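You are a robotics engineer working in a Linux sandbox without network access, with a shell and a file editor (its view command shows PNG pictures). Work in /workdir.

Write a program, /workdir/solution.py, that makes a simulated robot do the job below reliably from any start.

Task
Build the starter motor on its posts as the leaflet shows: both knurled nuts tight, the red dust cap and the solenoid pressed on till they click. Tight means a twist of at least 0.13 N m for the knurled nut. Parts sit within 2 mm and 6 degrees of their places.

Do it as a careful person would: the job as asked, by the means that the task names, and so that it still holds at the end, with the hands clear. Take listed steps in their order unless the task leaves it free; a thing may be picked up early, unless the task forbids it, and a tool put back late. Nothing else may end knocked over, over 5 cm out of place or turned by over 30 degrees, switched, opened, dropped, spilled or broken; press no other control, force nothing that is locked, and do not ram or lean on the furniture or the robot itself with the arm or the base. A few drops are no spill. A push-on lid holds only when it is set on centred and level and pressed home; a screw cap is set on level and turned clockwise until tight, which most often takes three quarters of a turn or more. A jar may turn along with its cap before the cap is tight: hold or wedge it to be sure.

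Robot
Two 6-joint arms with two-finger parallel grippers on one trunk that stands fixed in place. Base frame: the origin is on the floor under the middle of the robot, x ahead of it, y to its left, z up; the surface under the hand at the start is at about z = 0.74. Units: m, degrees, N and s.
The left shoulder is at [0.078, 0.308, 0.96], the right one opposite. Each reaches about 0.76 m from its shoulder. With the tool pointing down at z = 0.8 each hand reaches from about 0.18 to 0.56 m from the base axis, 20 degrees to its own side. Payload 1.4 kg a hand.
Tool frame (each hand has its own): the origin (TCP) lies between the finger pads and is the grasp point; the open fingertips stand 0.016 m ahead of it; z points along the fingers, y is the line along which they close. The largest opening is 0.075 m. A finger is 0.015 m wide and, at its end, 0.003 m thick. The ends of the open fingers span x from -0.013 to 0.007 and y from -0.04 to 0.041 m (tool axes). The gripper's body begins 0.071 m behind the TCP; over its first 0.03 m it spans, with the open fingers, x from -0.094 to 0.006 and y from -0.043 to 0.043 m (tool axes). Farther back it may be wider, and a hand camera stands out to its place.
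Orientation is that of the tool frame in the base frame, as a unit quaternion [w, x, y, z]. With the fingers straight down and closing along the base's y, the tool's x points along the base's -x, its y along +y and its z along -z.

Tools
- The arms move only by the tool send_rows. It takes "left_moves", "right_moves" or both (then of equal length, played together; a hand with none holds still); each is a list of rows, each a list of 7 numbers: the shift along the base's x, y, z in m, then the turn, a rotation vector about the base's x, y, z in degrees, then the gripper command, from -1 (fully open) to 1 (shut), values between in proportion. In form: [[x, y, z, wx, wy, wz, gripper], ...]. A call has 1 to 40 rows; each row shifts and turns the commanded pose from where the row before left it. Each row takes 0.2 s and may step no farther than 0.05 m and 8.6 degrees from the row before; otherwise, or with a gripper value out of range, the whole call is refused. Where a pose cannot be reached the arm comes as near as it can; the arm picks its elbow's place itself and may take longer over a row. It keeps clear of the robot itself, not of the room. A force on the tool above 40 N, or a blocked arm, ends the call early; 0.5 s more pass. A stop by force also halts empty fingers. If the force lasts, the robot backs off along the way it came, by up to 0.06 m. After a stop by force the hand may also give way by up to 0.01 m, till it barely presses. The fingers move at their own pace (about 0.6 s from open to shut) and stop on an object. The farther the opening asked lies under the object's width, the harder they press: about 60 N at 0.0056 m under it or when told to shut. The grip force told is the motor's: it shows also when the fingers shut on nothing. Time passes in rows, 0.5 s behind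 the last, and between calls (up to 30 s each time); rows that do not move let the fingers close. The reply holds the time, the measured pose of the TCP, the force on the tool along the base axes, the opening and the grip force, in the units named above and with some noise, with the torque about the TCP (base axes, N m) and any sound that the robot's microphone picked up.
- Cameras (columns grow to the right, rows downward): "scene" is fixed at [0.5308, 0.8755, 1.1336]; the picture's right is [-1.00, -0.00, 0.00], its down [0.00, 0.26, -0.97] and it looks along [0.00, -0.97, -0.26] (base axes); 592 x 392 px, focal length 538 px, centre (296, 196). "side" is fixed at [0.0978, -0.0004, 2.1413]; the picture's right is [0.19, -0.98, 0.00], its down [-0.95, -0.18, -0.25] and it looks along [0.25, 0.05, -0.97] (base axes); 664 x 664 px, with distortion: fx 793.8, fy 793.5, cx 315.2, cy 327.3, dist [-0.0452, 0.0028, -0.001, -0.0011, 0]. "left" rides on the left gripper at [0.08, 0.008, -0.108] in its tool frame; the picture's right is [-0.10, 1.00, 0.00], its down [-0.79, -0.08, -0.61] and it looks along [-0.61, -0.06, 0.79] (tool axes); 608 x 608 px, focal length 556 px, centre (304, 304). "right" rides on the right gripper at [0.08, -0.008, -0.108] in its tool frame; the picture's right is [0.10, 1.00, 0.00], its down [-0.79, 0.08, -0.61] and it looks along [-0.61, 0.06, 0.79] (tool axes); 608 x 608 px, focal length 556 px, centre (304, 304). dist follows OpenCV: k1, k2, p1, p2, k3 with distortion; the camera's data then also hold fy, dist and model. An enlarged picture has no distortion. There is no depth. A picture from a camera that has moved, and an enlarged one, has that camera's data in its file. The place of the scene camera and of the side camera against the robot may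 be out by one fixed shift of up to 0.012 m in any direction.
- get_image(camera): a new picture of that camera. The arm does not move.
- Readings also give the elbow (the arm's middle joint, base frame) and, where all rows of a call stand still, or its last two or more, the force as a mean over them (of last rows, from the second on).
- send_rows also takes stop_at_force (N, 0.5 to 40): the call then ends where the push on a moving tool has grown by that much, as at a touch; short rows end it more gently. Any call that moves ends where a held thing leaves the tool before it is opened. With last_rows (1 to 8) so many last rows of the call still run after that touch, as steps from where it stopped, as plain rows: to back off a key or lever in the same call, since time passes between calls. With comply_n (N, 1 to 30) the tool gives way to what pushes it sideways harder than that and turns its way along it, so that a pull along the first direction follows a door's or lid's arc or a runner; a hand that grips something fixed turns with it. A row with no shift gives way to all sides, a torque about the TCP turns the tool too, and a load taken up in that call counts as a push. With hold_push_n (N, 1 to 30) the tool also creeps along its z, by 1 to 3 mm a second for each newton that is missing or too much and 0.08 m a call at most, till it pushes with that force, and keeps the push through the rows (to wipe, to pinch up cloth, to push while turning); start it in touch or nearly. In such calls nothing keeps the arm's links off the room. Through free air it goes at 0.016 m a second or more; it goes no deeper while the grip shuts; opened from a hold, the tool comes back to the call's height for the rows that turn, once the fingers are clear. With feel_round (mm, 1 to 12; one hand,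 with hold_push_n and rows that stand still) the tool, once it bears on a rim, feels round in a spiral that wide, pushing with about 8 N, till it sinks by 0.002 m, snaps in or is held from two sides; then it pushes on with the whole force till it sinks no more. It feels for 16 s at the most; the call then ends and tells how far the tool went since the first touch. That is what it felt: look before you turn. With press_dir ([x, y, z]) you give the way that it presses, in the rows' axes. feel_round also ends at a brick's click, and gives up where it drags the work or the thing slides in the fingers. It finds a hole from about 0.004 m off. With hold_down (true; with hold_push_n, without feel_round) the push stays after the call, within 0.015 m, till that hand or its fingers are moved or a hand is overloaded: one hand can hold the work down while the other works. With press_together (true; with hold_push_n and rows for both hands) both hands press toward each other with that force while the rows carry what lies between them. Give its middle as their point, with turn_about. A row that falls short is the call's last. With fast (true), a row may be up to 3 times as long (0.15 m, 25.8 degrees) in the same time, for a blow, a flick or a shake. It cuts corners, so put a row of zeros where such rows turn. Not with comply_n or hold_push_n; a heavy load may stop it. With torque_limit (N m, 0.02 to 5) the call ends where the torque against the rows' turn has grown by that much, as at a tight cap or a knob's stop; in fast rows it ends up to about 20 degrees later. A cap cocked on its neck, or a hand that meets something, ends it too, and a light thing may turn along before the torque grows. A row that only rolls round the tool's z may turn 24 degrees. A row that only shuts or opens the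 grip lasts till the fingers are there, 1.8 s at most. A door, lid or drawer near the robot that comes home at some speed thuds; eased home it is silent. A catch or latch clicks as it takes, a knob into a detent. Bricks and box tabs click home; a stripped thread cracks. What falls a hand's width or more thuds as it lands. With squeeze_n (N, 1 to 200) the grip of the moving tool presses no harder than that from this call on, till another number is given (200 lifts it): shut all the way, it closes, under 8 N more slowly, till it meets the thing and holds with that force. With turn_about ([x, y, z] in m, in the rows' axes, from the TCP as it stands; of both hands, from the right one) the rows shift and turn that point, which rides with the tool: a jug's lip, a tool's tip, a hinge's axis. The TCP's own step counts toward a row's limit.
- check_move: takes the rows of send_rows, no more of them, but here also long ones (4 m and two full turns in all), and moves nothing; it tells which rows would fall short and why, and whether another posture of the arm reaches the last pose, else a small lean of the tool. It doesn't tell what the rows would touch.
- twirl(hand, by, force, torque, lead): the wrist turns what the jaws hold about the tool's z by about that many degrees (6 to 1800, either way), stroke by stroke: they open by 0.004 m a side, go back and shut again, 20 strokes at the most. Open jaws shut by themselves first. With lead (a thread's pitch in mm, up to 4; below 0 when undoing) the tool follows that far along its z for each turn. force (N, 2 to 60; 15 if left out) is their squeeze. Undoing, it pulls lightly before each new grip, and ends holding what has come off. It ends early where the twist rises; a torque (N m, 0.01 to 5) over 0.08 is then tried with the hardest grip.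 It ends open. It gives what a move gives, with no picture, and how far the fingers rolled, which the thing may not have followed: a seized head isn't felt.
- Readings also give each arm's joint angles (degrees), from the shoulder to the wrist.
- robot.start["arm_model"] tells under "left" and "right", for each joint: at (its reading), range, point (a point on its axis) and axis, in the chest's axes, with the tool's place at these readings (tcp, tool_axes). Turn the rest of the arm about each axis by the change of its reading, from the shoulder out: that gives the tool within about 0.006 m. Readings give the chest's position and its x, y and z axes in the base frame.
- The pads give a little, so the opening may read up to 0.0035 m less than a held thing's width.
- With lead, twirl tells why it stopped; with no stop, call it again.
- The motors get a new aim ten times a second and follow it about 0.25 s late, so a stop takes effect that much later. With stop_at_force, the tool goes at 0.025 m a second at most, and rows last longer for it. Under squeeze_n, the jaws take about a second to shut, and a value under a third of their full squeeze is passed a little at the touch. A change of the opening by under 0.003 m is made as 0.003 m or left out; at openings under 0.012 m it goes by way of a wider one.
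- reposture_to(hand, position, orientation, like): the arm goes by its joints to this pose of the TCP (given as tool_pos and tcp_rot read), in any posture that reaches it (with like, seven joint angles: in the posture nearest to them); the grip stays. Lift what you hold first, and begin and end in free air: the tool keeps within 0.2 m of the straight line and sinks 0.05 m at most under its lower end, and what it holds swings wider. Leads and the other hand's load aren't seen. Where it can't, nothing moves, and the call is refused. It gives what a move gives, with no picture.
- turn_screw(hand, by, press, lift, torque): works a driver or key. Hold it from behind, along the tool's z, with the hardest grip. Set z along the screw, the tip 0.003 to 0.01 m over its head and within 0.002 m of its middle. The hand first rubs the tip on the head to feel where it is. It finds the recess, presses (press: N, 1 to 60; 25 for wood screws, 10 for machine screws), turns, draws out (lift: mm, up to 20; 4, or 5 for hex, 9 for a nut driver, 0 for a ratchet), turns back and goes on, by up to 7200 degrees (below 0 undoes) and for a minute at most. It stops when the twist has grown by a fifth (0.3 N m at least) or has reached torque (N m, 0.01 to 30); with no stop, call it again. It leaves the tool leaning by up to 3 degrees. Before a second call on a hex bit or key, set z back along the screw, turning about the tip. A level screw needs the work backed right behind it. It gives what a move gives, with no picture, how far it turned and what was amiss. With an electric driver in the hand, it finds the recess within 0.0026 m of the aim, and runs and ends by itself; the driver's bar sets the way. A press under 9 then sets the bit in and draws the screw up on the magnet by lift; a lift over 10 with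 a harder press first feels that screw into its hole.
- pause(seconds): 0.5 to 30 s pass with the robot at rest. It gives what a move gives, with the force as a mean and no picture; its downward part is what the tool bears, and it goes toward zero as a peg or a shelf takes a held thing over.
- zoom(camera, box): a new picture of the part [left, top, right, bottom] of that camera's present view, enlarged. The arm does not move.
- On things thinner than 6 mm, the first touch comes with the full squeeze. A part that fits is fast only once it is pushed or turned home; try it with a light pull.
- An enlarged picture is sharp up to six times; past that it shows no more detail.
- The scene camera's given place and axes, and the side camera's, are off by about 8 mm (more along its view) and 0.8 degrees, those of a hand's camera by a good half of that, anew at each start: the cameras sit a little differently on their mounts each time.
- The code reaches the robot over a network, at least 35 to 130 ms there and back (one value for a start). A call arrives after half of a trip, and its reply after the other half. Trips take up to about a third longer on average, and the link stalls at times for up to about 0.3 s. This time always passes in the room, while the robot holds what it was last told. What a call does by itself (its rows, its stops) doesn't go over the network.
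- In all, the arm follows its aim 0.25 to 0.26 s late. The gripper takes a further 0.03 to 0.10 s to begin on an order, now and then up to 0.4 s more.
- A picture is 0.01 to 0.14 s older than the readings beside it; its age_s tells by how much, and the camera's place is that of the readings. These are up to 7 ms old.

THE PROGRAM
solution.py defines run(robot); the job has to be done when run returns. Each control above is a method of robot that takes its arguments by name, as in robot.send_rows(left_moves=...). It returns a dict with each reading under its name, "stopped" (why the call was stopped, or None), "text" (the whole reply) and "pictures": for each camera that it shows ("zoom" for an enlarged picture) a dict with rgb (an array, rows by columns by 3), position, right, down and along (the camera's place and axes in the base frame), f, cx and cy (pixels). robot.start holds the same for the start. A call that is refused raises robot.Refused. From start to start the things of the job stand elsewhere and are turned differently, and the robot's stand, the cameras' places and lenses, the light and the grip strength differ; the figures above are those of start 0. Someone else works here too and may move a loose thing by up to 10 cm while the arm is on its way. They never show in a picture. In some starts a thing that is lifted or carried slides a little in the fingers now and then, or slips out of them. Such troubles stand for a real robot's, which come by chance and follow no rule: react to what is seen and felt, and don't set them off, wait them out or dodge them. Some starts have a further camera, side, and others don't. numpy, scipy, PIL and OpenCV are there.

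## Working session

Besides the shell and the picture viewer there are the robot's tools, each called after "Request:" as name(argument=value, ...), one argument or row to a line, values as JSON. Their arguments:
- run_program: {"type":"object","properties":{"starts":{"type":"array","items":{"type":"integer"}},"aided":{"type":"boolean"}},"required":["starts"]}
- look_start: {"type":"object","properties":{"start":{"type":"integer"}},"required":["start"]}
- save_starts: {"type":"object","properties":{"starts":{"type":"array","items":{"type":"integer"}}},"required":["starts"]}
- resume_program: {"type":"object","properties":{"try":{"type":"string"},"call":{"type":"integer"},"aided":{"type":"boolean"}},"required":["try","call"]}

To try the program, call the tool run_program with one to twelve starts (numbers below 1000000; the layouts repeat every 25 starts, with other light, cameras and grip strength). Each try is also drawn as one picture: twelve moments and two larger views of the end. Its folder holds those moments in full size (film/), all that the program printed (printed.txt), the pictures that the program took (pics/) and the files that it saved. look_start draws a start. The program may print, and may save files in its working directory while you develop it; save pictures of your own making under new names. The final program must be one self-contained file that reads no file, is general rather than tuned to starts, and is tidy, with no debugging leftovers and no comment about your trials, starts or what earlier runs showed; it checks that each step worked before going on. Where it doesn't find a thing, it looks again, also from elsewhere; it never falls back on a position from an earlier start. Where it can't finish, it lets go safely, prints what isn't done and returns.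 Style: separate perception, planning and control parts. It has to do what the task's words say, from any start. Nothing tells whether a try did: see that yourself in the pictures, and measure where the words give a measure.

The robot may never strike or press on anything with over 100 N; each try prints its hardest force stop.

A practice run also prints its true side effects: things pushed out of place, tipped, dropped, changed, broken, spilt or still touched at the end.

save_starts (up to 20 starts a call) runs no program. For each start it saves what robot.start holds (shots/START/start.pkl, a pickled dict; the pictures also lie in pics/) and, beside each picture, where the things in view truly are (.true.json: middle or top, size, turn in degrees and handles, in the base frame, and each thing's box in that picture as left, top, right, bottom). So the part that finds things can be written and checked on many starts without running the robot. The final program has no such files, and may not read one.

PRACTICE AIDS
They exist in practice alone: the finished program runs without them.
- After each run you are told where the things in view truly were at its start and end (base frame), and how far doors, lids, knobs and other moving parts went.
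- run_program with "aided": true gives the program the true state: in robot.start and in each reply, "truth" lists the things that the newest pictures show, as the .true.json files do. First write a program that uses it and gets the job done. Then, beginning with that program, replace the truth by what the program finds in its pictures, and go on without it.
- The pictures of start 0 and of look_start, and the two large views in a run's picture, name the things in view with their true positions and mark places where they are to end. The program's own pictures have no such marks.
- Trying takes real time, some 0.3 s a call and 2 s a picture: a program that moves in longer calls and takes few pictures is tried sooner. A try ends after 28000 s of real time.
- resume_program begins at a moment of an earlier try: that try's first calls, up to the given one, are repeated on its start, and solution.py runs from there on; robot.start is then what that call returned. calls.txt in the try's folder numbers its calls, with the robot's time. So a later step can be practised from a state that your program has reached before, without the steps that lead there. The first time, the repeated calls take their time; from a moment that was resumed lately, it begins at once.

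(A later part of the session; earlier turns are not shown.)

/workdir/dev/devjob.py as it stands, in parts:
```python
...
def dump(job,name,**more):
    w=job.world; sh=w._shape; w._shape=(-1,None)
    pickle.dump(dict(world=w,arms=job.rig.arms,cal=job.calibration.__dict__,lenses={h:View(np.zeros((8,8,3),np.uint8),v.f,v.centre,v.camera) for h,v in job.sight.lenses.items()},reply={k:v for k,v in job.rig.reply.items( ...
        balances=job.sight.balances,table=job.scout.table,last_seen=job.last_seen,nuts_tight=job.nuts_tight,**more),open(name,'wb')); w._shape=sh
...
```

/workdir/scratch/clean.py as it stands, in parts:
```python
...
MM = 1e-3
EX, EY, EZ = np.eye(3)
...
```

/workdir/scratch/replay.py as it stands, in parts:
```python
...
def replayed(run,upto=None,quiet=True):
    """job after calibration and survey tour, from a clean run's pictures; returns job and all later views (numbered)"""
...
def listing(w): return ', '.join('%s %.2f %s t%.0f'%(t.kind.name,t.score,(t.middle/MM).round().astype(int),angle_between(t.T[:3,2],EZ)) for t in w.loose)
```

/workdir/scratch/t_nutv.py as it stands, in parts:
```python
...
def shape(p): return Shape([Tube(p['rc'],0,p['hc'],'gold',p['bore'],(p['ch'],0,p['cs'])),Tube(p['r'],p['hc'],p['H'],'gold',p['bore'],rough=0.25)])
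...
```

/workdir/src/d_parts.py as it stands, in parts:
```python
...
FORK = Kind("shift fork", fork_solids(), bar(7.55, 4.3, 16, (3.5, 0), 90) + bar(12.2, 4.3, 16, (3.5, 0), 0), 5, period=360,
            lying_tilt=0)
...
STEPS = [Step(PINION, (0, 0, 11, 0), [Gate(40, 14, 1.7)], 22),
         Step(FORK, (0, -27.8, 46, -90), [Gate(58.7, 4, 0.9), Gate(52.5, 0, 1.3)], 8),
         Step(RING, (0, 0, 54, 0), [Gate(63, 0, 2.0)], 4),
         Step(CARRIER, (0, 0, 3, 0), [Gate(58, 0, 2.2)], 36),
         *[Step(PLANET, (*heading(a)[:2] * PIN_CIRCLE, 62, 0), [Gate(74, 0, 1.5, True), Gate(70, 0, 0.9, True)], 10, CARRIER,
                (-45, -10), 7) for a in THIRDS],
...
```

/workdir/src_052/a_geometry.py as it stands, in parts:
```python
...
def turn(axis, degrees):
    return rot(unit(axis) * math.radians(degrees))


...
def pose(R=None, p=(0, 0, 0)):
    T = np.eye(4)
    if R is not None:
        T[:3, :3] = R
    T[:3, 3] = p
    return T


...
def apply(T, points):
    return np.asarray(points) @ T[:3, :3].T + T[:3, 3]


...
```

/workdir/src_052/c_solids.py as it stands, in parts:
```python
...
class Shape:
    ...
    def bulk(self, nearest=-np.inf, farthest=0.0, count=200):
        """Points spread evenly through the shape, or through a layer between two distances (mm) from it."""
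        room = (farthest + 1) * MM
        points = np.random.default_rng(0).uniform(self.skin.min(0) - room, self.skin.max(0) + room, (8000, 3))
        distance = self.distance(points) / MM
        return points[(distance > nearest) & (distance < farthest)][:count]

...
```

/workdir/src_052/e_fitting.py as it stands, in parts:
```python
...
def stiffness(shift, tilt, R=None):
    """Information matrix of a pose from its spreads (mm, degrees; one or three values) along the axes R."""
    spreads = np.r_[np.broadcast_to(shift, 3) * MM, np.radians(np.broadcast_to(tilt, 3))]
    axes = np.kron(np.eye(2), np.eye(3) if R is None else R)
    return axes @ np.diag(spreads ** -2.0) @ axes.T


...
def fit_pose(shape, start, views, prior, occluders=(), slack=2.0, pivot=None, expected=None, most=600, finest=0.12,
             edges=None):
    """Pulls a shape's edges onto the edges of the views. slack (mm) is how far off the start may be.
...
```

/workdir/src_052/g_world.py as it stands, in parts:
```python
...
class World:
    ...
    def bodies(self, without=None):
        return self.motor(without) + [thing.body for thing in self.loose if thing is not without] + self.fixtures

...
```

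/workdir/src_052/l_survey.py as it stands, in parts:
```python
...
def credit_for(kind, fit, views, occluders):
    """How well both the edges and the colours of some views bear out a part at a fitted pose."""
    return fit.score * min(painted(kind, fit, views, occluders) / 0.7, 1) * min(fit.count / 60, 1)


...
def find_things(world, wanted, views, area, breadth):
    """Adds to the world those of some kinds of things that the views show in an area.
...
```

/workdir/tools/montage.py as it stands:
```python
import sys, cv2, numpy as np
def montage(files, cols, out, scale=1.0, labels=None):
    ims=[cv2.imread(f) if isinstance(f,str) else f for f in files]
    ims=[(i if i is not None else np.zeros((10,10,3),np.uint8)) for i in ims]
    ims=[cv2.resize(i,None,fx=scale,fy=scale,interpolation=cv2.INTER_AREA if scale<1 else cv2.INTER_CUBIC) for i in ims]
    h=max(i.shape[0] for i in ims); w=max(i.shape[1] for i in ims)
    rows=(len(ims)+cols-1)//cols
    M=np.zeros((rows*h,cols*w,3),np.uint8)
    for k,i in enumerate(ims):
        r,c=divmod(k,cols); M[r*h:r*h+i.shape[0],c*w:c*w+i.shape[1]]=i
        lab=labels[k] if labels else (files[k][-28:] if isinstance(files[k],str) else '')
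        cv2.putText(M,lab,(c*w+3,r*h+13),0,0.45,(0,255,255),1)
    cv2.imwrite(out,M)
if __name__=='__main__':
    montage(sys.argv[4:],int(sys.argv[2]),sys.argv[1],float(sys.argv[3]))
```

```bash
cd /workdir; cat src/i_routes.py
```

```text
from h_grasps import *

REGRIP_COST = 2.5
PATH_MARGIN, ARM_MARGIN = 22 * MM, 22 * MM
STROKE_STEP, NUT_OPENING, NUT_GRIP_LOW, NUT_HEADROOM = 5, 30 * MM, 164 * MM, 35 * MM
# With the elbow straighter than this, an arm does not keep to a fine path.
LEAST_ELBOW = 44


def resting_pose(kind, spot, tilt, azimuth, up=-EX):
    """A part on a spot of the ground, its axis tilted toward a heading, with one of its own sides turned up."""
    R = turn(EZ, azimuth) @ turn(EY, tilt) @ turn(EZ, 180 - yaw_of(up))
    T = pose(R, spot - R @ kind.shape.middle)
    return shifted(T, EZ * (spot[2] - apply(T, kind.shape.skin)[:, 2].min()))


def come_to_rest(world, kind, T):
    """The pose that a part takes when it is let go on the board."""
    middle, axis = apply(T, kind.shape.middle), T[:3, 2]
    tilt = min((0, kind.lying_tilt, 180), key=lambda tilt: abs(tilt - angle_between(axis, EZ)))
    T = turned_about(T, aligning(axis, turn(EZ, yaw_of(axis)) @ turn(EY, tilt)[:, 2]), middle)
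    return shifted(T, EZ * (world.board_top - apply(T, kind.shape.skin)[:, 2].min()))


def staging_spots(world, thing, shunned):
    """Spots on the board, clear of all and of some more bodies: one near each shoulder and one between them."""
    cells = np.stack(np.meshgrid(np.arange(-0.15, 0.15, 0.015), np.arange(-0.27, 0.28, 0.015)), -1).reshape(-1, 2)
    spots = np.c_[world.board + cells @ world.bench[:2, :2].T, np.full(len(cells), world.board_top)]
    size = thing.kind.shape.radius
    spots = spots[world.on_board(spots, -size - 8 * MM)]
    room = np.full(len(spots), 0.09)
    for shape, T in world.bodies(without=thing) + list(shunned):
        centres = apply(T, shape.patches()[0][:, 0])
        room = np.minimum(room, np.linalg.norm(spots[:, None, :2] - centres[:, :2], axis=2).min(1) - size - 6 * MM)
    spots, room = spots[room > 10 * MM], room[room > 10 * MM]
    reaches = [np.linalg.norm(spots[:, :2] - SHOULDER[:2] * [1, SIDE[hand]], axis=1) for hand in HANDS]
    wants = [np.abs(reaches[0] - 0.3), np.abs(reaches[1] - 0.3), np.maximum(*reaches)]
    return [spots[k] for k in {int(np.argmin(want - 1.5 * room)) for want in wants if len(spots)}]


def staging_poses(here, lying, shunned=()):
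    """Poses to set a part down in, each with the pose in which it comes to rest. A squat part may be let go aslant."""
    kind, poses = here.setting.thing.kind, []
    for spot in staging_spots(here.setting.world, here.setting.thing, shunned):
        if kind.stands:
            poses += [[resting_pose(kind, spot, 0, a)] * 2 for a in range(0, kind.period or 1, 30)]
        if kind.lying_tilt and lying:
            poses += [[resting_pose(kind, spot, kind.lying_tilt, a, here.up)] * 2 for a in range(0, 360, 45)]
        if isinstance(here, Site) and here.T[2, 2] < -0.6 and not kind.flips:
            poses += [[resting_pose(kind, spot, 180, 0)] * 2]
        if kind in (PLANET, NUT, CAP) and lying:
            poses += [[resting_pose(kind, spot, tilt, a) for tilt in (30, 0)] for a in range(0, 360, 45)]
    return poses


# A carry in one grip, from a source to a target. It leads on from the site where the part then rests.
Leg = namedtuple("Leg", "source target end")


def best_route(legs, starts, goals):
    """The first transfer of the cheapest chain of legs from one of some sites to one of some others, and its cost."""
    costs, settled = {leg: transfer_costs(leg.source, leg.target).min() for leg in legs}, {}
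    while True:
        routes, live = {start: (0.0, []) for start in starts}, [leg for leg in legs if np.isfinite(costs[leg])]
        for leg in live * 4:
            so_far, route = routes.get(leg.source, (np.inf, None))
            if so_far + REGRIP_COST + costs[leg] < routes.get(leg.end, (np.inf,))[0]:
                routes[leg.end] = so_far + REGRIP_COST + costs[leg], route + [leg]
        cost, route = min((routes[goal] for goal in goals if goal in routes), key=lambda found: found[0], default=(np.inf, None))
        if route is None or all(leg in settled for leg in route):
            return route and settled[route[0]], cost
        leg = next(leg for leg in route if leg not in settled)
        settled[leg] = best_transfer(leg.source, leg.target)
        costs[leg] = settled[leg].cost if settled[leg] else np.inf
        for other in live:
            if other not in settled and {other.source, other.target} & {leg.source, leg.target}:
                costs[other] = transfer_costs(other.source, other.target).min()


def legs_from(source, targets):
    """Legs from a source to some pairs of a site and the site that it leads on from, with the source's own grips."""
    return [Leg(source, site if site.grips is source.grips else Site(site.setting, site.T, site.step, source.grips), end)
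            for site, end in targets if site is not source]


def next_transfer(here, step, direct=True):
    """The next move of a part toward its seat, straight there or to a spot where it can be gripped better, and the
    cost of the whole route."""
    setting, held = here.setting, isinstance(here, InHand)
    world, thing = setting.world, setting.thing
    there = Site(setting, world.leaning(step, world.seat(step)), step)
    legs = legs_from(here, [(there, there)] * direct)
    transfer, cost = best_route(legs, [here], [there])
    if cost < (5 if held else 3) * REGRIP_COST:
        return transfer, cost
    stages = []
    for T, rest in staging_poses(here, held or here.T[2, 2] < 0.6 or not thing.kind.stands):
        site = Site(setting, T)
        stages.append((site, next((end for _, end in stages if np.allclose(end.T, rest)), site)))
    legs += legs_from(here, stages)
    for end in dict.fromkeys(end for _, end in stages):
        legs += legs_from(end, [(there, there)] + stages * bool(end.T[2, 2] < 0.9))
    transfer, cost = best_route(legs, [here], [there])
    grips = not held and (transfer is None or transfer.take.cost > 2.5) and spare_grips(here)
    if grips:
        anyhow = Site(setting, thing.T, grips=grips, tight=here.tight)
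        transfer, cost = best_route(legs + legs_from(anyhow, [(there, there)] + stages), [here, anyhow], [there])
    return transfer, cost


def way_down(here, shunned=()):
    """The cheapest way to set a part down anywhere on the board: upright, else lying, else aslant or from a little height."""
    world, thing = here.setting.world, here.setting.thing
    options = [[T for T, rest in staging_poses(here, lying, shunned) if T is rest] for lying in (False, True)]
    if thing.kind.grams < 100:
        places = list(itertools.product(staging_spots(world, thing, shunned), range(0, 360, 45)))
        options += [[resting_pose(thing.kind, spot, tilt, a, here.up) for spot, a in places] for tilt in (20, 35)]
    if isinstance(here, InHand):
        options += [[shifted(T, EZ * drop * MM) for T in options[1]] for drop in (7, 15)]
    for poses in options:
        sites = [Site(here.setting, T, grips=here.grips) for T in poses]
        transfer = best_route([Leg(here, site, site) for site in sites], [here], sites)[0]
        if transfer:
            return transfer
    return None


def rough_move(site):
    """The move that takes a part to the open board in any grip, even one that closes askew."""
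    most = np.interp(site.thing.kind.grams, (20, 300), (45, 15))
    grips = spare_grips(site, np.linspace(-most, most, 13))
    return way_down(Site(site.setting, site.T, grips=grips, tight=site.tight)) if grips else None


def clearing_move(world, thing, planner, tight=False):
    """The move that takes a neighbour out of the way of a part for whose site a planner finds no move as things lie."""
    def distance(rival):
        return np.linalg.norm((rival.middle - thing.middle)[:2]) + 0.1 * (not rival.kind.stands)

    rest = copy.copy(world)
    for rival in sorted((rival for rival in world.loose if rival is not thing and distance(rival) < 0.3), key=distance):
        rest.loose = [some for some in rest.loose if some is not rival]
        transfer = planner(Site(Setting(rest, thing), thing.T, tight=tight))
        if transfer:
            tools = transfer.source.tools(transfer.take.index), transfer.target.tools(transfer.give.index)
            shunned = [body for tool in tools for body in gripper_bodies(tool, FULL_OPENING) + [(CAMERA_BODY, tool)]]
            move = way_down(Site(Setting(world, rival), rival.T), shunned + [(thing.kind.shape, transfer.target.T), rival.body])
            if move:
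                return move
            rest.loose.append(rival)
    return None


def awkward_move(world, thing, step):
    """The first move for a part that has no plain way to its seat. The surer means are tried first."""
    def plain_move(site):
        return next_transfer(site, step)[0]

    roomy, tight = (Site(Setting(world, thing), thing.T, tight=tight) for tight in (False, True))
    return (clearing_move(world, thing, plain_move) or rough_move(roomy) or plain_move(tight) or rough_move(tight)
            or clearing_move(world, thing, rough_move) or clearing_move(world, thing, rough_move, tight=True))


def joint_steps(hand, a, b, reach, degrees):
    """Joint angles from a (left out) to b, in steps that move the tool by no more than reach and degrees."""
    count = 1
    while True:
        joints = np.linspace(a, b, count + 1)
        tools = [arm_chain(hand, q)[0] for q in joints]
        worst = max(max(d / reach, angle / degrees) for d, angle in map(gap, tools, tools[1:]))
        if worst <= 1:
            return joints[1:], tools[1:]
        count = max(count + 1, int(count * worst))


class Traveller:
    """An arm as the path planner sees it: its opening, what it holds, and the balls that cover the other arm."""

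    def __init__(self, world, hand, width, load, other):
        self.world, self.hand, self.width, self.load, self.other = world, hand, width, load, other
        self.obstacles = world.obstacles()

    def room(self, tools):
        room = np.minimum(self.obstacles.clearance(tools, self.width, self.width, self.load, PATH_MARGIN),
                          ground_clearance(self.world, tools, self.width))
        room = np.min([room, trunk_gap(self.hand, tools) + 10 * MM, self.obstacles.wrist_clearance(self.hand, tools)], 0)
        if self.load:
            points = transformed(tools @ self.load[1], self.load[0].skin[::15])
            room = np.minimum(room, (points[..., 2] - self.world.ground(points, 10 * MM)).min(1))
        return room

    def arm_gap(self, q):
        balls = arm_balls(self.hand, q)
        if self.load:
            middle = apply(arm_chain(self.hand, q)[0] @ self.load[1], self.load[0].middle)
            balls = np.vstack([balls[0], middle]), np.r_[balls[1], self.load[0].radius]
        return ball_gap(balls, self.other)

    def margin_of(self, corners):
        """The share of the wanted distance that a path keeps; less is wanted toward ends that are tight themselves."""
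        steps = [joint_steps(self.hand, a, b, 0.018, 6) for a, b in zip(corners, corners[1:])]
        joints = np.vstack([corners[:1]] + [joints for joints, _ in steps])
        tools = np.array([arm_chain(self.hand, corners[0])[0]] + [tool for _, tools in steps for tool in tools])
        way = np.r_[0, np.cumsum(np.linalg.norm(np.diff(tools[:, :3, 3], axis=0), axis=1))]

        def kept(values, margin):
            eased = np.minimum(values[0] + 0.15 * way, values[-1] + 0.15 * (way[-1] - way)) - 3 * MM
            return np.where(values < eased, values / margin, 1).min()

        share = kept(self.room(tools), PATH_MARGIN)
        return min(share, kept(np.array([self.arm_gap(q) for q in joints]), ARM_MARGIN)) if share > 0.3 else share

    def lifted(self, q, by):
        """The joints with the hand higher up: straight up where the arm reaches, else swung up from the shoulder."""
        above, margin = solve_joints(self.hand, raised(arm_chain(self.hand, q)[0], EZ * by))
        return above[0] if margin[0] > 4 else np.maximum(q - np.eye(6)[1] * by / (7 * MM), JOINT_LOW + 4)

    def path(self, start, goal):
        """Corners of a clear path in the joints, without the start, and the pace for it; None if none is found."""
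        heights = (0, 0.04, 0.08, 0.13, 0.19, 0.26)
        options = []
        for up, down, swing in itertools.product(heights, heights, (0, 15, 35)):
            corners = [start] + [self.lifted(start, up)] * (up > 0) + [self.lifted(goal, down)] * (down > 0) + [goal]
            if swing:
                k = 1 + (up > 0)
                middle = (corners[k - 1] + corners[k]) / 2 + np.array([0, -1, 0.4, 0, 0, 0]) * swing
                corners.insert(k, np.clip(middle, JOINT_LOW + 4, JOINT_HIGH - 4))
            options.append(np.array(corners))
        options.sort(key=lambda corners: np.abs(np.diff(corners, axis=0) * [1, 1.3, 1, 0.7, 0.7, 0.7]).max(1).sum())
        best, most = None, 0.35
        for corners in options:
            share = self.margin_of(corners)
            if share > 0.99:
                return corners[1:], 1.0
            if share > most + 0.05:
                best, most = (corners[1:], 0.5), share
        return best


def stroke_options(obstacles, axis, hand, tilt):
    """Tool poses all round a nut's axis, counterclockwise and twice over, and their costs for a hand."""
    R = leaning_tool(0, tilt)
    tool = pose(R, -R @ [-1.5, 0, 12] * MM)
    tool = raised(tool, EZ * (NUT_GRIP_LOW - apply(tool, gripper_points(np.array([18 * MM]))[0])[:, 2].min()))
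    tools = raised(spins(np.arange(0, 720, STROKE_STEP)) @ tool, axis)
    costs, joints = reach_cost(hand, tools), solve_joints(hand, tools)[0]
    usable = (costs < 2.5) & (joints[:, 2] > LEAST_ELBOW) & (obstacles.wrist_clearance(hand, tools) > 5 * MM)
    usable[usable] = obstacles.clearance(tools[usable], 18 * MM, NUT_OPENING, enough=3 * MM) > 1.5 * MM
    usable[1:] &= np.abs(np.diff(joints, axis=0)).max(1) < 4 * STROKE_STEP
    return tools, np.where(usable, costs, np.inf)


def best_stroke(world, axis, nut):
    """The hand and the clockwise tool poses of the best stroke round a nut's axis, and the pose to come in at."""
    options, obstacles = [], world.obstacles(without=nut)
    for hand, tilt in itertools.product(HANDS, range(0, 51, 10)):
        tools, costs = stroke_options(obstacles, axis, hand, tilt)
        headroom, failures = np.minimum(solve_joints(hand, raised(tools, EZ * NUT_HEADROOM))[1], 15), world.failures_near(hand, tools)
        for first in np.flatnonzero(np.isfinite(costs[:len(costs) // 2])):
            count = np.r_[np.isfinite(costs[first:first + 220 // STROKE_STEP + 1]), False].argmin()
            rows = np.arange(first, first + count)[::-1]
            if count * STROKE_STEP > 40 and headroom[rows].max() > 5:
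                merit = count * STROKE_STEP - 1.2 * tilt - 30 * costs[rows].mean() - 35 * failures[rows].max()
                options.append((merit, hand, tools[rows], headroom[rows].argmax()))
    return max(options, key=lambda option: option[0])[1:] if options else None


# A push on the side of a planet: the hand's pose with one fingertip a little behind the planet, the direction of
# the push, and the hand's straight way from there into free air.
Nudge = namedtuple("Nudge", "cost hand tool opening ahead way")
NUDGE_SLACK = 1.7 * MM


def nudge_options(world, planet, sense, count=4000):
    """Pushes on a planet that turn the carrier in a sense, from among many that are drawn at random. They lack their way."""
    rng, top = np.random.default_rng(0), apply(world.bench @ planet.T, EZ * PLANET.height)
    outward = unit((top - world.bench[:3, 3]) * [1, 1, 0])
    ahead, openings, sides = sense * cross(EZ, outward), rng.choice([45, 60, 72], count) * MM, rng.choice([-1, 1], count)
    skew, tilt, out, dip = rng.uniform((-40, 25, -7 * MM, 3.2 * MM), (40, 60, 2 * MM, 5 * MM), (count, 4)).T
    tools = np.array([pose(leaning_tool(*angles)) for angles in zip(yaw_of(outward) + skew, tilt * rng.choice([-1, 1], count))])
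    tips = top + np.outer(out, outward) - 12 * MM * ahead + np.outer(5.4 * MM * np.sin(np.radians(tilt)) - dip, EZ)
    tools[:, :3, 3] = tips - tools[:, :3, 2] * 16 * MM - tools[:, :3, 1] * (sides * (openings / 2 + 1.35 * MM))[:, None]
    own, rest = Obstacles([(PLANET.shape, world.bench @ planet.T)]), world.obstacles(without=planet)

    def room(obstacles, shift):
        return obstacles.clearance(raised(tools, shift * MM), openings, openings, enough=4 * MM)

    for _ in range(2):
        tools = raised(tools, np.outer(room(own, 0) - NUDGE_SLACK, ahead))
    fitting = (np.abs(room(own, 0) - NUDGE_SLACK) < 0.3 * MM) & (room(rest, 0) > MM)
    tools, openings = tools[fitting], openings[fitting]
    if fitting.any():
        spare = np.minimum(room(rest, 0), room(rest, 4 * ahead))
        gain = NUDGE_SLACK - np.max([room(own, ahead + miss) for miss in (EZ, 0.7 * outward, -0.7 * outward)], 0)
        for hand in HANDS:
            costs = reach_cost(hand, tools) + 2 * world.failures_near(hand, tools) + 2 * MM / np.maximum(spare, 1e-4) - 1.5 * gain / MM
            usable = (spare > 0.8 * MM) & (gain > 0.35 * MM) & (costs < 8) & (solve_joints(hand, tools)[0][:, 2] > LEAST_ELBOW)
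            for k in np.flatnonzero(usable & (rest.wrist_clearance(hand, tools) > 5 * MM)):
                yield Nudge(costs[k], hand, tools[k], openings[k], ahead, None)


def best_nudge(world, sense):
    options = [nudge for thing in world.built if thing.kind is PLANET for nudge in nudge_options(world, thing, sense)]
    obstacles = [world.obstacles()]
    for nudge in sorted(options, key=lambda nudge: nudge.cost)[:60]:
        way = way_out(nudge.hand, nudge.tool, nudge.opening, obstacles)[1]
        if way is not None:
            return nudge._replace(way=way)
    return None


def looking_tools(mount, distances):
    """Tool poses that put the origin in the free part of the hand camera's picture, and the lines of sight."""
    sight = mount[:3, :3] @ unit([0, -0.22, 1])
    tools, lines = [], []
    for elevation, azimuth in itertools.product((20, 30, 40, 50, 60, 70, 80), range(-180, 180, 15)):
        line = heading(azimuth) * math.cos(math.radians(elevation)) - EZ * math.sin(math.radians(elevation))
        R = frame_from(line, -heading(azimuth)) @ frame_from(sight, EX).T
        for roll, distance in itertools.product(range(-100, 101, 20), distances):
            rolled = turn(line, roll) @ R
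            tools.append(pose(rolled, -line * distance - rolled @ mount[:3, 3]))
            lines.append(line * distance)
    return np.array(tools), np.array(lines)


def best_viewpoint(traveller, choices, points, occluders, preference, start):
    """Joints from which a hand's camera sees some points well. preference gives a cost to each line of sight."""
    tools, lines = choices
    target = points.mean(0)
    tools = raised(tools, target)
    joints = solve_joints(traveller.hand, tools)[0]
    costs = reach_cost(traveller.hand, tools) + preference(lines) + np.abs(joints - start).max(1) / 250
    best, best_cost = None, np.inf
    order = np.argsort(costs)[:np.isfinite(costs).sum()]
    for batch in np.array_split(order, len(order) // 40 + 1):
        if not len(batch) or costs[batch[0]] > best_cost:
            break
        for k in batch[traveller.room(tools[batch]) >= PATH_MARGIN]:
            if costs[k] < best_cost and traveller.arm_gap(joints[k]) > ARM_MARGIN + 10 * MM:
                cost = costs[k] + 3 * hidden(target - lines[k], points, occluders).mean()
                if cost < best_cost:
                    best, best_cost = joints[k], cost
    return best
```

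```bash
cd /workdir/scratch; cat > t_99.py <<'E'
from replay import *
from scipy.spatial import ConvexHull
job,V,R=replayed('052_start99',60); w=job.world
find_things(w,[s.kind for s in STEPS],V,job.scout.table,1); print(listing(w))
pickle.dump((job.calibration,w,V,R,job.scout.table,job.sight.balances),open('r99.pkl','wb')) if 0 else None
job.saved=dict(views=V,rest=R,area=job.scout.table); 
import devjob; 
f=[t for t in w.loose if t.kind is FORK][0]; print(f.T.round(3))
N={v.n:v for v in R}; vs=[N[k] for k in (151,162,188,190)]
occ=w.bodies(without=f); best=[]
mid=np.array([0.674,0.072,0.749])+ (f.middle-np.array([0.660,0.065,0.757]))*[1,1,0]; mid[2]=w.board_top-0.012+0.01
for yaw in (-90,90):
  for roll in range(0,360,30):
    Rm=turn(EZ,yaw)@turn(EX,roll); T=pose(Rm,mid-Rm@FORK.shape.middle)
    fit=fit_pose(FORK.shape,T,vs,stiffness(10,20),occ,5,most=200); fit=fit_pose(FORK.shape,fit.T,vs,stiffness(10,20),occ,1.5)
    best.append((fit.score,yaw,roll,fit))
best.sort(key=lambda b:-b[0])
for s,y,r,fit in best[:4]: print(round(s,2),y,r,(apply(fit.T,FORK.shape.middle)/MM).round(1),'up in part',fit.T[2,:3].round(3),credit_for(FORK,fit,vs,occ))
np.save('fork99.npy',best[0][3].T)
pts=FORK.shape.skin; h=ConvexHull(pts); com=FORK.shape.bulk(count=2000).mean(0); print('com',com/MM,FORK.shape.middle/MM)
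eq=np.unique(h.equations.round(3),axis=0)
for e in eq:
    d=-(e[:3]@com+e[3]); foot=com+e[:3]*d
    if (h.equations[:,:3]@foot+h.equations[:,3]).max()<0.0006: print('stable up',(-e[:3]).round(2),round(d/MM,1))
dump(job,'sv99.pkl') if 'dump' in globals() else None
E
time python3 t_99.py; sed -n 1,200p ../dev/devjob.py | grep -n "def dump" -A14
```

```text
field frame 0.73 [654 147 791] t0, dust cap 0.81 [ 332 -114  745] t0, armature 0.71 [529 250 790] t0, ring gear 0.82 [370 170 761] t0, brush plate 0.76 [512  36 758] t0, pinion drive 0.87 [ 611 -388  760] t0, gear cover plate 0.87 [ 387 -215  758] t0, end bracket 0.75 [507 160 763] t0, shift fork 0.71 [670  55 756] t31, planet carrier 0.69 [324  -3 773] t0, solenoid plunger 0.68 [ 692 -119  750] t90, knurled nut 0.95 [ 431 -306  757] t0, knurled nut 0.94 [ 708 -219  745] t0, return spring 0.87 [ 417 -358  749] t0, planet gear 0.68 [318 -71 743] t0, planet gear 0.67 [ 354 -328  747] t90, planet gear 0.66 [388 -52 755] t0
[[ 0.43  0.74  0.51  0.67]
 [-0.86  0.51 -0.01  0.06]
 [-0.26 -0.44  0.86  0.75]
 [ 0.    0.    0.    1.  ]]
0.79 -90 240 [684.5  63.2 747.7] up in part [-0.2  -0.94 -0.27] 0.7872539433704748
0.55 -90 270 [684.2  63.4 748.3] up in part [-0.21 -0.96 -0.17] 0.5463325317397992
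0.26 -90 330 [686.2  62.4 743.7] up in part [ 0.16 -0.51  0.84] 0.2476644220780326
0.25 -90 300 [686.6  62.2 743.5] up in part [ 0.14 -0.8   0.59] 0.22770190963445497
com [0.35 0.39 4.84] [0. 0. 8.]
stable up [ 0.35  0.   -0.94] 10.6
stable up [0. 0. 1.] 4.8
stable up [-0.  0. -1.] 11.2
stable up [-0.21  0.94 -0.26] 10.1
stable up [-0.21 -0.94 -0.26] 9.3
stable up [-0.21  0.98 -0.  ] 11.3
stable up [-0.21 -0.98  0.  ] 10.5
39:def dump(job,name,**more):
40-    w=job.world; sh=w._shape; w._shape=(-1,None)
41-    pickle.dump(dict(world=w,arms=job.rig.arms,cal=job.calibration.__dict__,lenses={h:View(np.zeros((8,8,3),np.uint8),v.f,v.centre,v.camera) for h,v in job.sight.lenses.items()},reply={k:v for k,v in job.rig.reply.items() if k!='pictures'},count=job.count,
42-        balances=job.sight.balances,table=job.scout.table,last_seen=job.last_seen,nuts_tight=job.nuts_tight,**more),open(name,'wb')); w._shape=sh
43-def restore(name,robot=None):
44-    d=pickle.load(open(name,'rb')); job=DevJob.__new__(DevJob); job.robot=robot; job.count=d['count']
45-    for v in d['lenses'].values(): v.rgb=np.zeros((608,608,3),np.uint8); v.size=np.array([608,608])
46-    job.calibration=Calibration.__new__(Calibration); job.calibration.__dict__=d['cal']; job.calibration.adopt(job.calibration.state)
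47-    job.rig=Rig.__new__(Rig); job.rig.__dict__.update(robot=robot,calibration=job.calibration,reply=d['reply'],arms=d['arms'],heard='')
48-    job.world=d['world']; job.sight=Sight.__new__(Sight); job.sight.__dict__.update(robot=robot,rig=job.rig,calibration=job.calibration,lenses=d['lenses'],world=job.world,balances=d.get('balances',{}))
49-    job.mover=Mover(job.rig,job.calibration,job.world); devnote.HOOK[0]=job.note; job.scout=Scout(job); job.scout.table=d.get('table'); job.last_seen=d.get('last_seen',{}); job.nuts_tight=d.get('nuts_tight',False)
50-    for k,x in World(np.eye(4)).__dict__.items(): job.world.__dict__.setdefault(k,x)
51-    for v in d.get('views',()): v.hands=job.sight.hands(v.posture.hand)
52-    job.saved=d; job.seat_sights=itertools.cycle(globals().get("SEAT_SIGHTS",())); return job
53-class Counting:
real	0m38.896s
user	0m39.426s
sys	0m0.626s
```

```bash
cd /workdir; cat src/n_handling.py; grep -n "def locate" -A48 src/k_sight.py; grep -n "def hull_distance" -B1 -A14 src/c_solids.py; python3 tools/montage.py scratch/m.png 3 0.75 runs/052_start99/pics/{111_left,123_left,133_right}.png
```

```text
from mm_scout import *


class Skill:
    """Something that one hand does in the course of a transfer."""

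    def __init__(self, job, hand):
        self.rig, self.sight, self.mover, self.world = job.rig, job.sight, job.mover, job.world
        self.hand, self.arm = hand, job.rig.arms[hand]

    @property
    def tool(self):
        return self.rig.tool(self.hand)

    def let_go(self, opening):
        """Opens the fingers. Where something keeps them from it, they hold on to what they have."""
        load = self.arm.load
        self.rig.let_go(self.hand, opening)
        if load and self.arm.width < load.width + MM:
            self.rig.shut(self.hand, load.kind.squeeze)
            self.arm.hold(load)
            raise BadGrip(f"the fingers have no room to open from the {load.kind.name}")

    def withdraw(self, way):
        self.arm.exit = [self.tool[:3, 3] + way]
        self.rig.go_straight(self.hand, raised(self.tool, way), 0.012)
        self.arm.exit = []


class Picking(Skill):
    """Takes up a loose part."""

    def __init__(self, job, transfer):
        super().__init__(job, transfer.hand)
        self.site, self.take, self.thing = transfer.source, transfer.take, transfer.source.thing
        self.grip, self.planned = self.site.grips.tools[self.take.index], self.site.tools(self.take.index)

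    @property
    def goal(self):
        return self.thing.T @ self.grip

    def locate(self):
        """Measures the part from where the hand's camera is. Tells whether it was seen."""
        thing, kind = self.thing, self.thing.kind
        view = self.sight.picture(self.hand, thing.middle, kind.shape.radius + 15 * MM)
        occluders = self.world.bodies(without=thing)
        fit = self.sight.measure_thing(thing, view, 10)
        turned = refined(kind, fit.T, [view], occluders, stiffness((2, 2, 0.7), (2, 2, 10)))
        if gap(turned.T, fit.T)[1] > 10 and support(kind, turned, [view], occluders) > 1.08 * support(kind, fit, [view], occluders):
            fit = turned
        note("locate", [view], [(kind.shape, fit.seen_at)], fit=fit, moved=motion_between(thing.T, fit.T, thing.middle), paint=round(painted(kind, fit, [view], occluders), 2))
        seen = fit.score > 0.62 or (fit.score > 0.35 and credit_for(kind, fit, [view], occluders) > 0.27)
        if seen:
            thing.T, self.arm.fix = spun_toward(kind, fit.T, thing.T), fit.T @ inv(fit.seen_at[0])
            if kind.stands and angle_between(thing.T[:3, 2], EZ) < 3 and not self.world.on_motor(thing.middle):
                thing.T = upright(thing.T, EZ * self.site.grips.contact[self.take.index])
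        return seen

    def gone(self):
        self.world.doubt(self.thing)
        return Lost(self.thing.kind, self.thing.middle, "is not where it was")

    def inspect(self):
        thing, skin = self.thing, self.thing.kind.shape.skin

        def preference(lines):
            length = np.linalg.norm(lines, axis=1)
            return 4 * length + np.abs(lines[:, 2] / length + 0.75)

        if not self.mover.look_from(self.hand, apply(thing.T, skin[::len(skin) // 20 + 1]), (0.18, 0.23, 0.3), preference,
                                    self.world.bodies(without=thing)):
            raise Stuck(f"the {thing.kind.name} can't be seen")
        if not self.locate():
            raise self.gone()

    def approach(self):
        """Brings the open hand to the start of its way in, measuring the part from as near as it can."""
        hand, take = self.hand, self.take
        nearer = [raised(self.goal, unit(take.way) * d) for d in np.arange(min(np.linalg.norm(take.way), 0.05), 0.012, -0.005)]
        shares = [self.sight.would_show(hand, tool, take.opening, self.thing) for tool in nearer]
        self.mover.make_room(hand, [self.goal, raised(self.goal, take.way)])
        doubted = self.world.is_doubted(self.thing)
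        if max(shares) < 0.5 or doubted:
            self.inspect()
        self.mover.go_to(hand, raised(self.goal, take.way), take.opening)
        self.arm.exit = [self.tool[:3, 3]]
        if max(shares) >= 0.5:
            lookout = next(tool for tool, share in zip(nearer, shares) if share > max(shares) - 0.1)
            if gap(lookout, self.tool)[0] > 8 * MM:
                self.rig.go_straight(hand, lookout, 0.02, rest=1, free=True)
            if not self.locate() and not doubted:
                raise self.gone()
        distance, angle = gap(self.goal, self.planned)
        if distance > 9 * MM or angle > 12:
            raise Stuck(f"the {self.thing.kind.name} lies otherwise than was planned for")

    def feel_ground(self):
        """Sets the open fingertips lightly on the ground round the part, to learn how high the hand truly is."""
        rig, hand, arm = self.rig, self.hand, self.arm
        spot = self.thing.middle - EZ * self.thing.kind.height / 2

        def over_ground(tool):
            return apply(tool, gripper_points(np.array([arm.width]))[0])[:, 2].min() - spot[2]

        sink = jacobian(hand, rig.joints(hand), spot)[2, 1]
        rig.go_straight(hand, raised(self.goal, -EZ * (over_ground(self.goal) + 3 * MM)), 0.006, rest=1)
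        for _ in range(4):
            before = over_ground(self.tool)
            rig.step_joints(hand, SHOULDER_JOINT * 3 * MM / -sink, rest=1)
            error = over_ground(self.tool)
            note("touch", before=before / MM, error=error / MM, strain=arm.strain)
            if before - error < 0.7 * MM and arm.strain[1] > 0.25:
                break
        line = spot - apply(self.tool, self.rig.calibration.mount(hand)[:3, 3])
        arm.fix = shifted(arm.fix, line / -line[2] * np.clip(error + 0.2 * MM, -3.5 * MM, 3.5 * MM))
        rig.go_straight(hand, self.goal, 0.006, rest=2, free=True)

    def lift(self):
        """Takes the gripped part into free air. If that takes more force than its weight, the hand leaves it."""
        rig, hand, arm, take, gripped = self.rig, self.hand, self.arm, self.take, self.tool
        lifted = raised(gripped, EZ * self.site.headroom)
        arm.exit = [lifted[:3, 3], lifted[:3, 3] + take.carry]
        for goal, stride in ((lifted, 0.008), (raised(lifted, take.carry), 0.015)):
            rig.go_straight(hand, goal, stride)
            note("lifted", lag=np.linalg.norm(jacobian(hand, arm.q, arm_chain(hand, arm.q)[0][:3, 3])[:3] @ arm.strain) / MM, strain=arm.strain)
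            if arm.is_held_back(25 * MM):
                rig.go_straight(hand, gripped, 0.008, rest=1)
                self.let_go(take.opening)
                self.withdraw(take.way)
                raise Lost(self.thing.kind, self.thing.middle, "does not come free")
        arm.exit = []

    def run(self):
        rig, hand, arm, thing, take = self.rig, self.hand, self.arm, self.thing, self.take
        grip = self.site.grips.listed[self.site.grips.group[take.index]]
        self.approach()
        rig.go_straight(hand, raised(self.goal, unit(take.way) * 4 * MM), 0.015, rest=2, free=True)
        if grip.shallow:
            self.feel_ground()
        tolerances = (1.0, 1.0, 0.4, 3, 3, 4) if grip.shallow else (1.3, 1.3, 1.0, 2, 2, 3)
        rig.settle(hand, self.goal, EZ * 13 * MM, tolerances, 7)
        note("at grip", miss=motion_between(self.tool, self.goal, self.goal[:3, 3]))
        rig.shut(hand, thing.kind.squeeze)
        note("shut", width=arm.width, miss=motion_between(self.tool, self.goal, self.goal[:3, 3]))
        width = np.clip(arm.width + 1.2 * MM, grip.width - grip.slack, grip.width)
        if abs(arm.width - width + 1.2 * MM) > 3.5 * MM or arm.width < 0.4 * width:
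            self.let_go(take.opening)
            self.withdraw(take.way)
            raise Stuck(f"the grip has missed the {thing.kind.name}")
        held = inv(self.tool) @ thing.T
        arm.hold(Load(thing.kind, shifted(held, EY * (inv(self.grip) - held)[1, 3]), grip._replace(width=width, slack=0.0)))
        self.world.loose.remove(thing)
        self.lift()


class Placing(Skill):
    """Puts down what a hand holds."""

    def __init__(self, job, transfer):
        super().__init__(job, transfer.hand)
        self.site, self.give, self.load = transfer.target, transfer.give, self.arm.load
        self.planned = self.site.tools(self.give.index)
        if self.load.kind.flips and (self.planned @ self.load.T)[:3, 2] @ self.site.T[:3, 2] < 0:
            self.load.T = self.load.T @ end_for_end(self.load.kind)

    def tool_for(self, T):
        """The tool pose that has the part at a pose, turned about its axis as near as it can be to the plan."""
        return spun_toward(self.load.kind, T, self.planned @ self.load.T) @ inv(self.load.T)


class SettingDown(Placing):
    """Sets a part down on the board, to be gripped anew."""

    def run(self):
        rig, hand, arm, give = self.rig, self.hand, self.arm, self.give
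        goal = self.tool_for(self.site.T)
        above = raised(goal, EZ * self.site.headroom)
        self.mover.make_room(hand, [goal, raised(above, give.carry)])
        self.mover.go_to(hand, raised(above, give.carry))
        arm.exit = [above[:3, 3], self.tool[:3, 3]]
        rig.go_straight(hand, above, 0.012, rest=2, free=True)
        rig.settle(hand, above, self.load.middle, (4, 4, 3, 1.5, 1.5, 5), 2)
        rig.go_straight(hand, raised(goal, -EZ * 2 * MM), 0.004, rest=1)
        sink = jacobian(hand, rig.joints(hand), apply(goal, self.load.middle))[2, 1]
        for _ in range(5):
            before = self.tool[2, 3]
            rig.step_joints(hand, SHOULDER_JOINT * 3 * MM / -sink, rest=1)
            note("set", over=(self.tool[2, 3] - goal[2, 3]) / MM, strain=arm.strain)
            if before - self.tool[2, 3] < MM and arm.strain[1] > 0.25:
                break
        rest = come_to_rest(self.world, self.load.kind, self.tool @ self.load.T)
        self.let_go(give.opening)
        self.world.loose.append(Thing(self.load.kind, rest))
        self.withdraw(give.way)
190-
191:    def hull_distance(self, points):
192-        """Distance from the cylinder about z that just holds the shape."""
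193-        z = points[..., 2]
194-        across, along = np.hypot(points[..., 0], points[..., 1]) - self.girth, np.maximum(self.ends[0] - z, z - self.ends[1])
195-        return np.hypot(np.maximum(across, 0), np.maximum(along, 0)) + np.minimum(np.maximum(across, along), 0)
196-
197-    @functools.lru_cache(64)
198-    def edges(self):
199-        """Rows of point, tangent, the normals of the two faces, and roughness."""
200-        rows = np.vstack([np.c_[p, t, m, n, np.full(len(p), rough)]
201-                          for s in self.solids if s.outline for p, t, m, n, rough in s.edges()])
202-
203-        def beside(out, back):
204-            return [self.distance(rows[:, :3] + (out * rows[:, a:a + 3] + back * rows[:, b:b + 3]) * MM) for a, b in ((6, 9), (9, 6))]
205-
```

View /workdir/scratch/m.png

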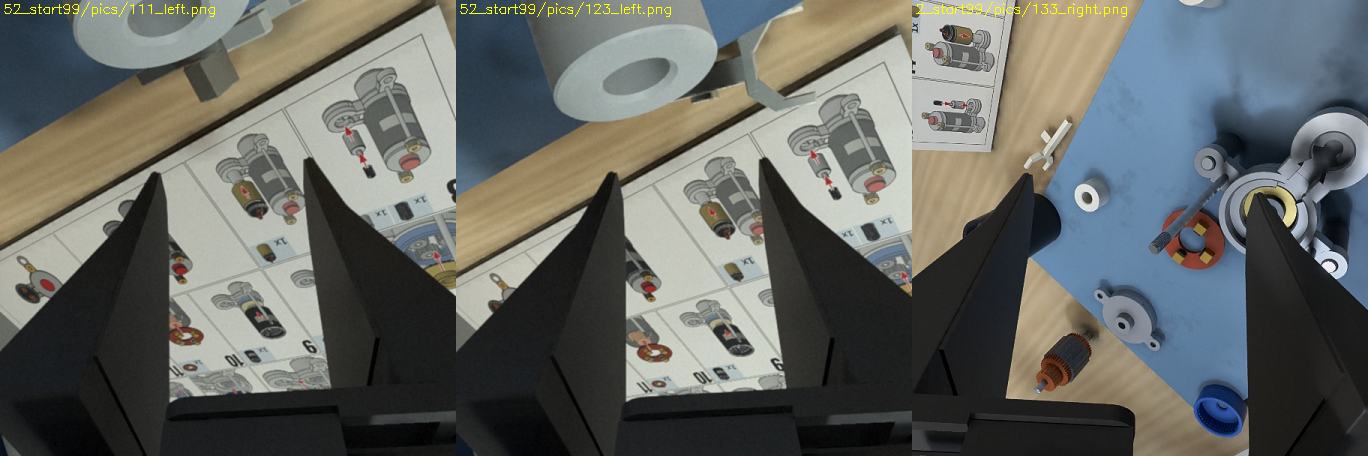

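```bash
cd /workdir; sed -n 1,150p src/k_sight.py; grep -n "def look_from" -A22 src/m_mover.py; grep -n "^def hidden" -A22 src/*.py
```

```text
from j_arms import *


def other(hand):
    return HANDS[1 - HANDS.index(hand)]


def is_seated(kind, T, seat):
    x, y, z, *_ = motion_between(seat, T, seat[:3, 3]) / MM
    if kind in (FRAME, BRUSH_PLATE) and abs(wrap(yaw_of(T[:3, 0]) - yaw_of(seat[:3, 0]), kind.period)) > 5.5:
        return False
    return math.hypot(x, y) < (6 if kind is PLANET else 2.3) and z < 1.7 and angle_between(T[:3, 2], EZ) < 4.5


def fit_part(kind, start, views, prior, occluders, slack, pivot=None, expected=None, most=600):
    """Fits a part that is seen from near by. However they are turned, a planet is fitted tooth for tooth, and the
    field frame by its label."""
    pivot, expected = kind.shape.middle if pivot is None else pivot, start if expected is None else expected

    def refit(shape, T, motion):
        return fit_pose(shape, T @ motion, views, prior, occluders, 1.0, apply(inv(motion), pivot), expected @ motion, most)

    fit = fit_pose(kind.shape, start, views, prior, occluders, slack, pivot, expected, most)
    if kind is PLANET:
        motions = spins(np.arange(3) * TOOTH_PITCH / 3)
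        return max((refit(TOOTHED_PLANET, T, motion) for T in (fit.T, start) for motion in motions), key=lambda fit: fit.score)
    if kind is FRAME and fit.score > 0.4:
        by, flip, _ = label_turn(fit, views, occluders)
        if by or flip:
            turned = refit(kind.shape, fit.T, pose(turn(EZ, by)) @ (end_for_end(kind) if flip else np.eye(4)))
            return turned if (turned.scores > fit.scores - 0.07).all() else fit
    return fit


class Sight:
    """Takes pictures with the hands' cameras and measures in them."""

    def __init__(self, robot, rig, calibration, world):
        self.robot, self.rig, self.calibration, self.world = robot, rig, calibration, world
        self.lenses, self.balances = {hand: view_of(robot.start["pictures"][hand]) for hand in HANDS}, {}

    def would_show(self, hand, tool, width, thing):
        """The share of a loose part that a hand's camera would see from a pose."""
        lens = self.lenses[hand]
        view = View(lens.rgb, lens.f, lens.centre, tool @ self.calibration.mount(hand))
        points = apply(thing.T, thing.kind.shape.skin[::len(thing.kind.shape.skin) // 60 + 1])
        occluders = self.world.bodies(without=thing) + gripper_bodies(tool, width)
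        return (view.shows(view.project(points), 25) & ~hidden(view.eye, points, occluders)).mean()

    def picture(self, hand, around=None, radius=0.0):
        """A view from a hand's camera, enlarged to a radius round a point where that gains much."""
        camera = self.calibration.camera(self.rig.arms[hand].posture)
        lens, picture = self.lenses[hand], None
        if around is not None:
            whole = View(lens.rgb, lens.f, lens.centre, camera)
            half = max(radius / whole.pixel_size(around), lens.size.min() / 8)
            if half < 0.36 * lens.size.min():
                middle = np.clip(whole.project(around), half, lens.size - half)
                picture = self.robot.zoom(camera=hand, box=np.r_[middle - half, middle + half].tolist())["pictures"]["zoom"]
        if picture is None:
            picture = self.robot.get_image(camera=hand)["pictures"][hand]
        view = view_of(picture, self.calibration.camera(self.rig.arms[hand].posture))
        view.posture, view.balance = self.rig.arms[hand].posture, self.balances.get(hand)
        view.doubt_point = view.eye + view.camera[:3, 2] * 0.15 if around is None else around
        view.doubt = self.calibration.doubt(view.posture, view.doubt_point)
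        view.hands = self.hands(hand)
        return view

    def hands(self, hand):
        """The hands as far as they can hide things from the camera of one of them."""
        return [body for side in (hand, other(hand)) for body in self.rig.bodies(side)[:3]] + [(CAMERA_BODY, self.rig.tool(other(hand)))]

    def loads(self):
        return [body for hand in HANDS for body in self.rig.bodies(hand)[3:]]

    def learn_fingers(self, hand, view):
        camera = self.calibration.mount(hand)
        fit = fit_fingers(View(view.rgb, view.f, view.centre, camera), self.rig.arms[hand].width,
                          1 + 2.5 * self.calibration.mount_spread(hand))
        return fit.score > 0.7 and self.calibration.learn_mount(hand, camera, fit)

    def search_housing(self, view):
        """Finds the housing in a view though it may be far from where it is expected."""
        bench, starts = self.calibration.bench(), []
        middle = apply(bench, HOUSING.middle)
        reach = min(6 + 3 * math.sqrt(self.calibration.doubt(view.posture, middle).diagonal()[:3].max()) / MM, 80)
        for roll, scale in itertools.product((-5, -2.5, 0, 2.5, 5), (0.9, 0.95, 1, 1.05, 1.1)) if reach > 15 else [(0, 1)]:
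            T = shifted(turned_about(bench, turn(middle - view.eye, roll), middle), (middle - view.eye) * (scale - 1))
            merit, shift = slide_search(HOUSING, T, view, reach, grain=1.5, most=200)
            starts.append((merit, swung(T, view, shift, apply(T, HOUSING.middle))))
        starts.sort(key=lambda start: -start[0])
        fit = max((fit_pose(HOUSING, T, [view], stiffness(30, 6), slack=5) for _, T in starts[:3]), key=lambda fit: fit.score)
        return fit_pose(HOUSING, fit.T, [view], stiffness(30, 6), slack=1, most=1200)

    def learn_housing(self, view):
        """Calibrates with a view of the bare housing. Tells whether it showed the housing well."""
        self.place(view, sure=True)
        if len(seen_edges(HOUSING, self.calibration.bench(), view)[0]) < 250:
            return False
        fit = self.search_housing(view)
        note("housing", hand=view.posture.hand, fit=fit, moved=motion_between(self.calibration.bench(), fit.T, fit.point))
        return fit.score > 0.55 and fit.count > 250 and self.calibration.learn_bench(view, fit)

    def learn_board(self, view):
        """Calibrates with the edges of the board that a view shows: first those of its colour, then all."""
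        self.place(view, sure=True)
        bench = self.calibration.bench()
        occluders = [(HOUSING, bench)]
        points = seen_edges(BOARD_TOP, bench, view, occluders)[0]
        if len(points) < 25:
            return False
        blue = cv2.resize(paint_map(view, "board") // 2 + 60, tuple(view.size.tolist()))
        coloured = View(np.dstack([blue] * 3), view.f, view.centre, view.camera)
        coloured.hands = view.hands
        fit = fit_pose(BOARD_TOP, bench, [coloured], stiffness(10, 1.5), occluders, 9, points.mean(0), finest=2)
        fit = fit_pose(BOARD_TOP, fit.T, [view], stiffness(30, 6), occluders, 1.5, points.mean(0))
        note("board", hand=view.posture.hand, fit=fit, moved=motion_between(bench, fit.T, fit.point))
        return fit.score > 0.6 and self.calibration.learn_bench(view, fit)

    def place(self, view, sure=False):
        """Gives a view, taken with the hand open, the pose that the calibration now makes of its posture."""
        view.camera = self.calibration.camera(view.posture)
        view.doubt_point = view.eye + view.camera[:3, 2] * 0.3
        view.doubt = np.zeros((6, 6)) if sure else self.calibration.doubt(view.posture, view.doubt_point)
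        view.hands = gripper_bodies(self.calibration.tool(view.posture), FULL_OPENING) + view.hands[3:]

    def anchor(self, view, without=None):
        """Corrects a view's pose, and with it its hand's, by where it shows the motor. Tells whether it could."""
        world, shape, arm = self.world, self.world.motor_shape(without), self.rig.arms[view.posture.hand]
        doubt, view.doubt = view.doubt, np.zeros((6, 6))
        pivot = apply(inv(world.bench), view.doubt_point)
        occluders = self.loads() + [thing.body for thing in world.loose] + world.fixtures
        unsure = [thing for thing in world.built if thing.kind in LOOSELY_SEATED] + [without] * bool(without)
        occluders += [(thing.kind.shape, world.bench @ thing.T) for thing in unsure]
        expected = inv(arm.fix) @ world.bench
        _, shift = slide_search(shape, expected, view, 5, occluders, grain=0.5, most=400)
        start = swung(expected, view, shift, view.doubt_point)
        fit = fit_pose(shape, start, [view], np.linalg.inv(4 * doubt), occluders, 1.5, pivot, world.bench, most=1200)
        view.anchored = fit.score > 0.52 and fit.count > 80
        view.doubt = fit.covariance(view.doubt_point) if view.anchored else doubt
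        if view.anchored:
            arm.fix = world.bench @ inv(fit.T)
        view.camera, view.hands = arm.fix @ view.camera, self.hands(view.posture.hand)
        view.anchor_score = fit.score
        return view.anchored

    def follow_motor(self, view):
        """Looks for the motor farther afield, in case the board has slid. Tells whether it was found."""
        world, shape, starts = self.world, self.world.motor_shape(), []
        for yaw in range(-12, 13, 3):
80:    def look_from(self, hand, points, distances, preference, occluders=(), sweep=()):
81-        """Takes a hand's camera to where it sees some points. Tells whether there is such a place."""
82-        choices = looking_tools(self.calibration.mount(hand), distances)
83-        joints = best_viewpoint(self.traveller(hand, FULL_OPENING, sweep), choices, points, occluders, preference,
84-                                self.rig.joints(hand))
85-        if joints is None:
86-            return False
87-        self.go(hand, joints, FULL_OPENING, make_room=False)
88-        return True
89-
90-    def watch(self, hand, points, tool, sweep):
91-        """Brings the other hand's camera to where it sees some points from the side while a hand works at them."""
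92-        own = unit(points.mean(0) - apply(tool, self.calibration.mount(hand)[:3, 3]))
93-
94-        def preference(lines):
95-            length = np.linalg.norm(lines, axis=1)
96-            return 1.5 * (lines @ own / length) ** 2 + 1.5 * np.abs(lines[:, 2] / length + 0.55) + 4 * length
97-
98-        occluders = gripper_bodies(tool, self.rig.arms[hand].width) + [(CAMERA_BODY, tool)] + self.world.motor()
99-        try:
100-            if self.look_from(other(hand), points, (0.22, 0.26, 0.31, 0.37, 0.43, 0.5), preference, occluders, sweep):
101-                return [hand, other(hand)]
102-        except Stuck:
src/c_solids.py:288:def hidden(eye, points, bodies):
src/c_solids.py-289-    """Which points lie behind any of the bodies, each a (shape, pose)."""
src/c_solids.py-290-    mask = np.zeros(len(points), bool)
src/c_solids.py-291-    ray = points - eye
src/c_solids.py-292-    length = np.linalg.norm(ray, axis=1)
src/c_solids.py-293-    for shape, T in bodies:
src/c_solids.py-294-        middle = apply(T, shape.middle) - eye
src/c_solids.py-295-        along = np.clip(ray @ middle / length ** 2, 0, 1)
src/c_solids.py-296-        near = ~mask & (np.linalg.norm(ray * along[:, None] - middle, axis=1) < shape.radius)
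src/c_solids.py-297-        if near.any():
src/c_solids.py-298-            back = inv(T)
src/c_solids.py-299-            mask[near] = np.isfinite(shape.cast(apply(back, eye), apply(back, points[near]))[0])
src/c_solids.py-300-    return mask
```

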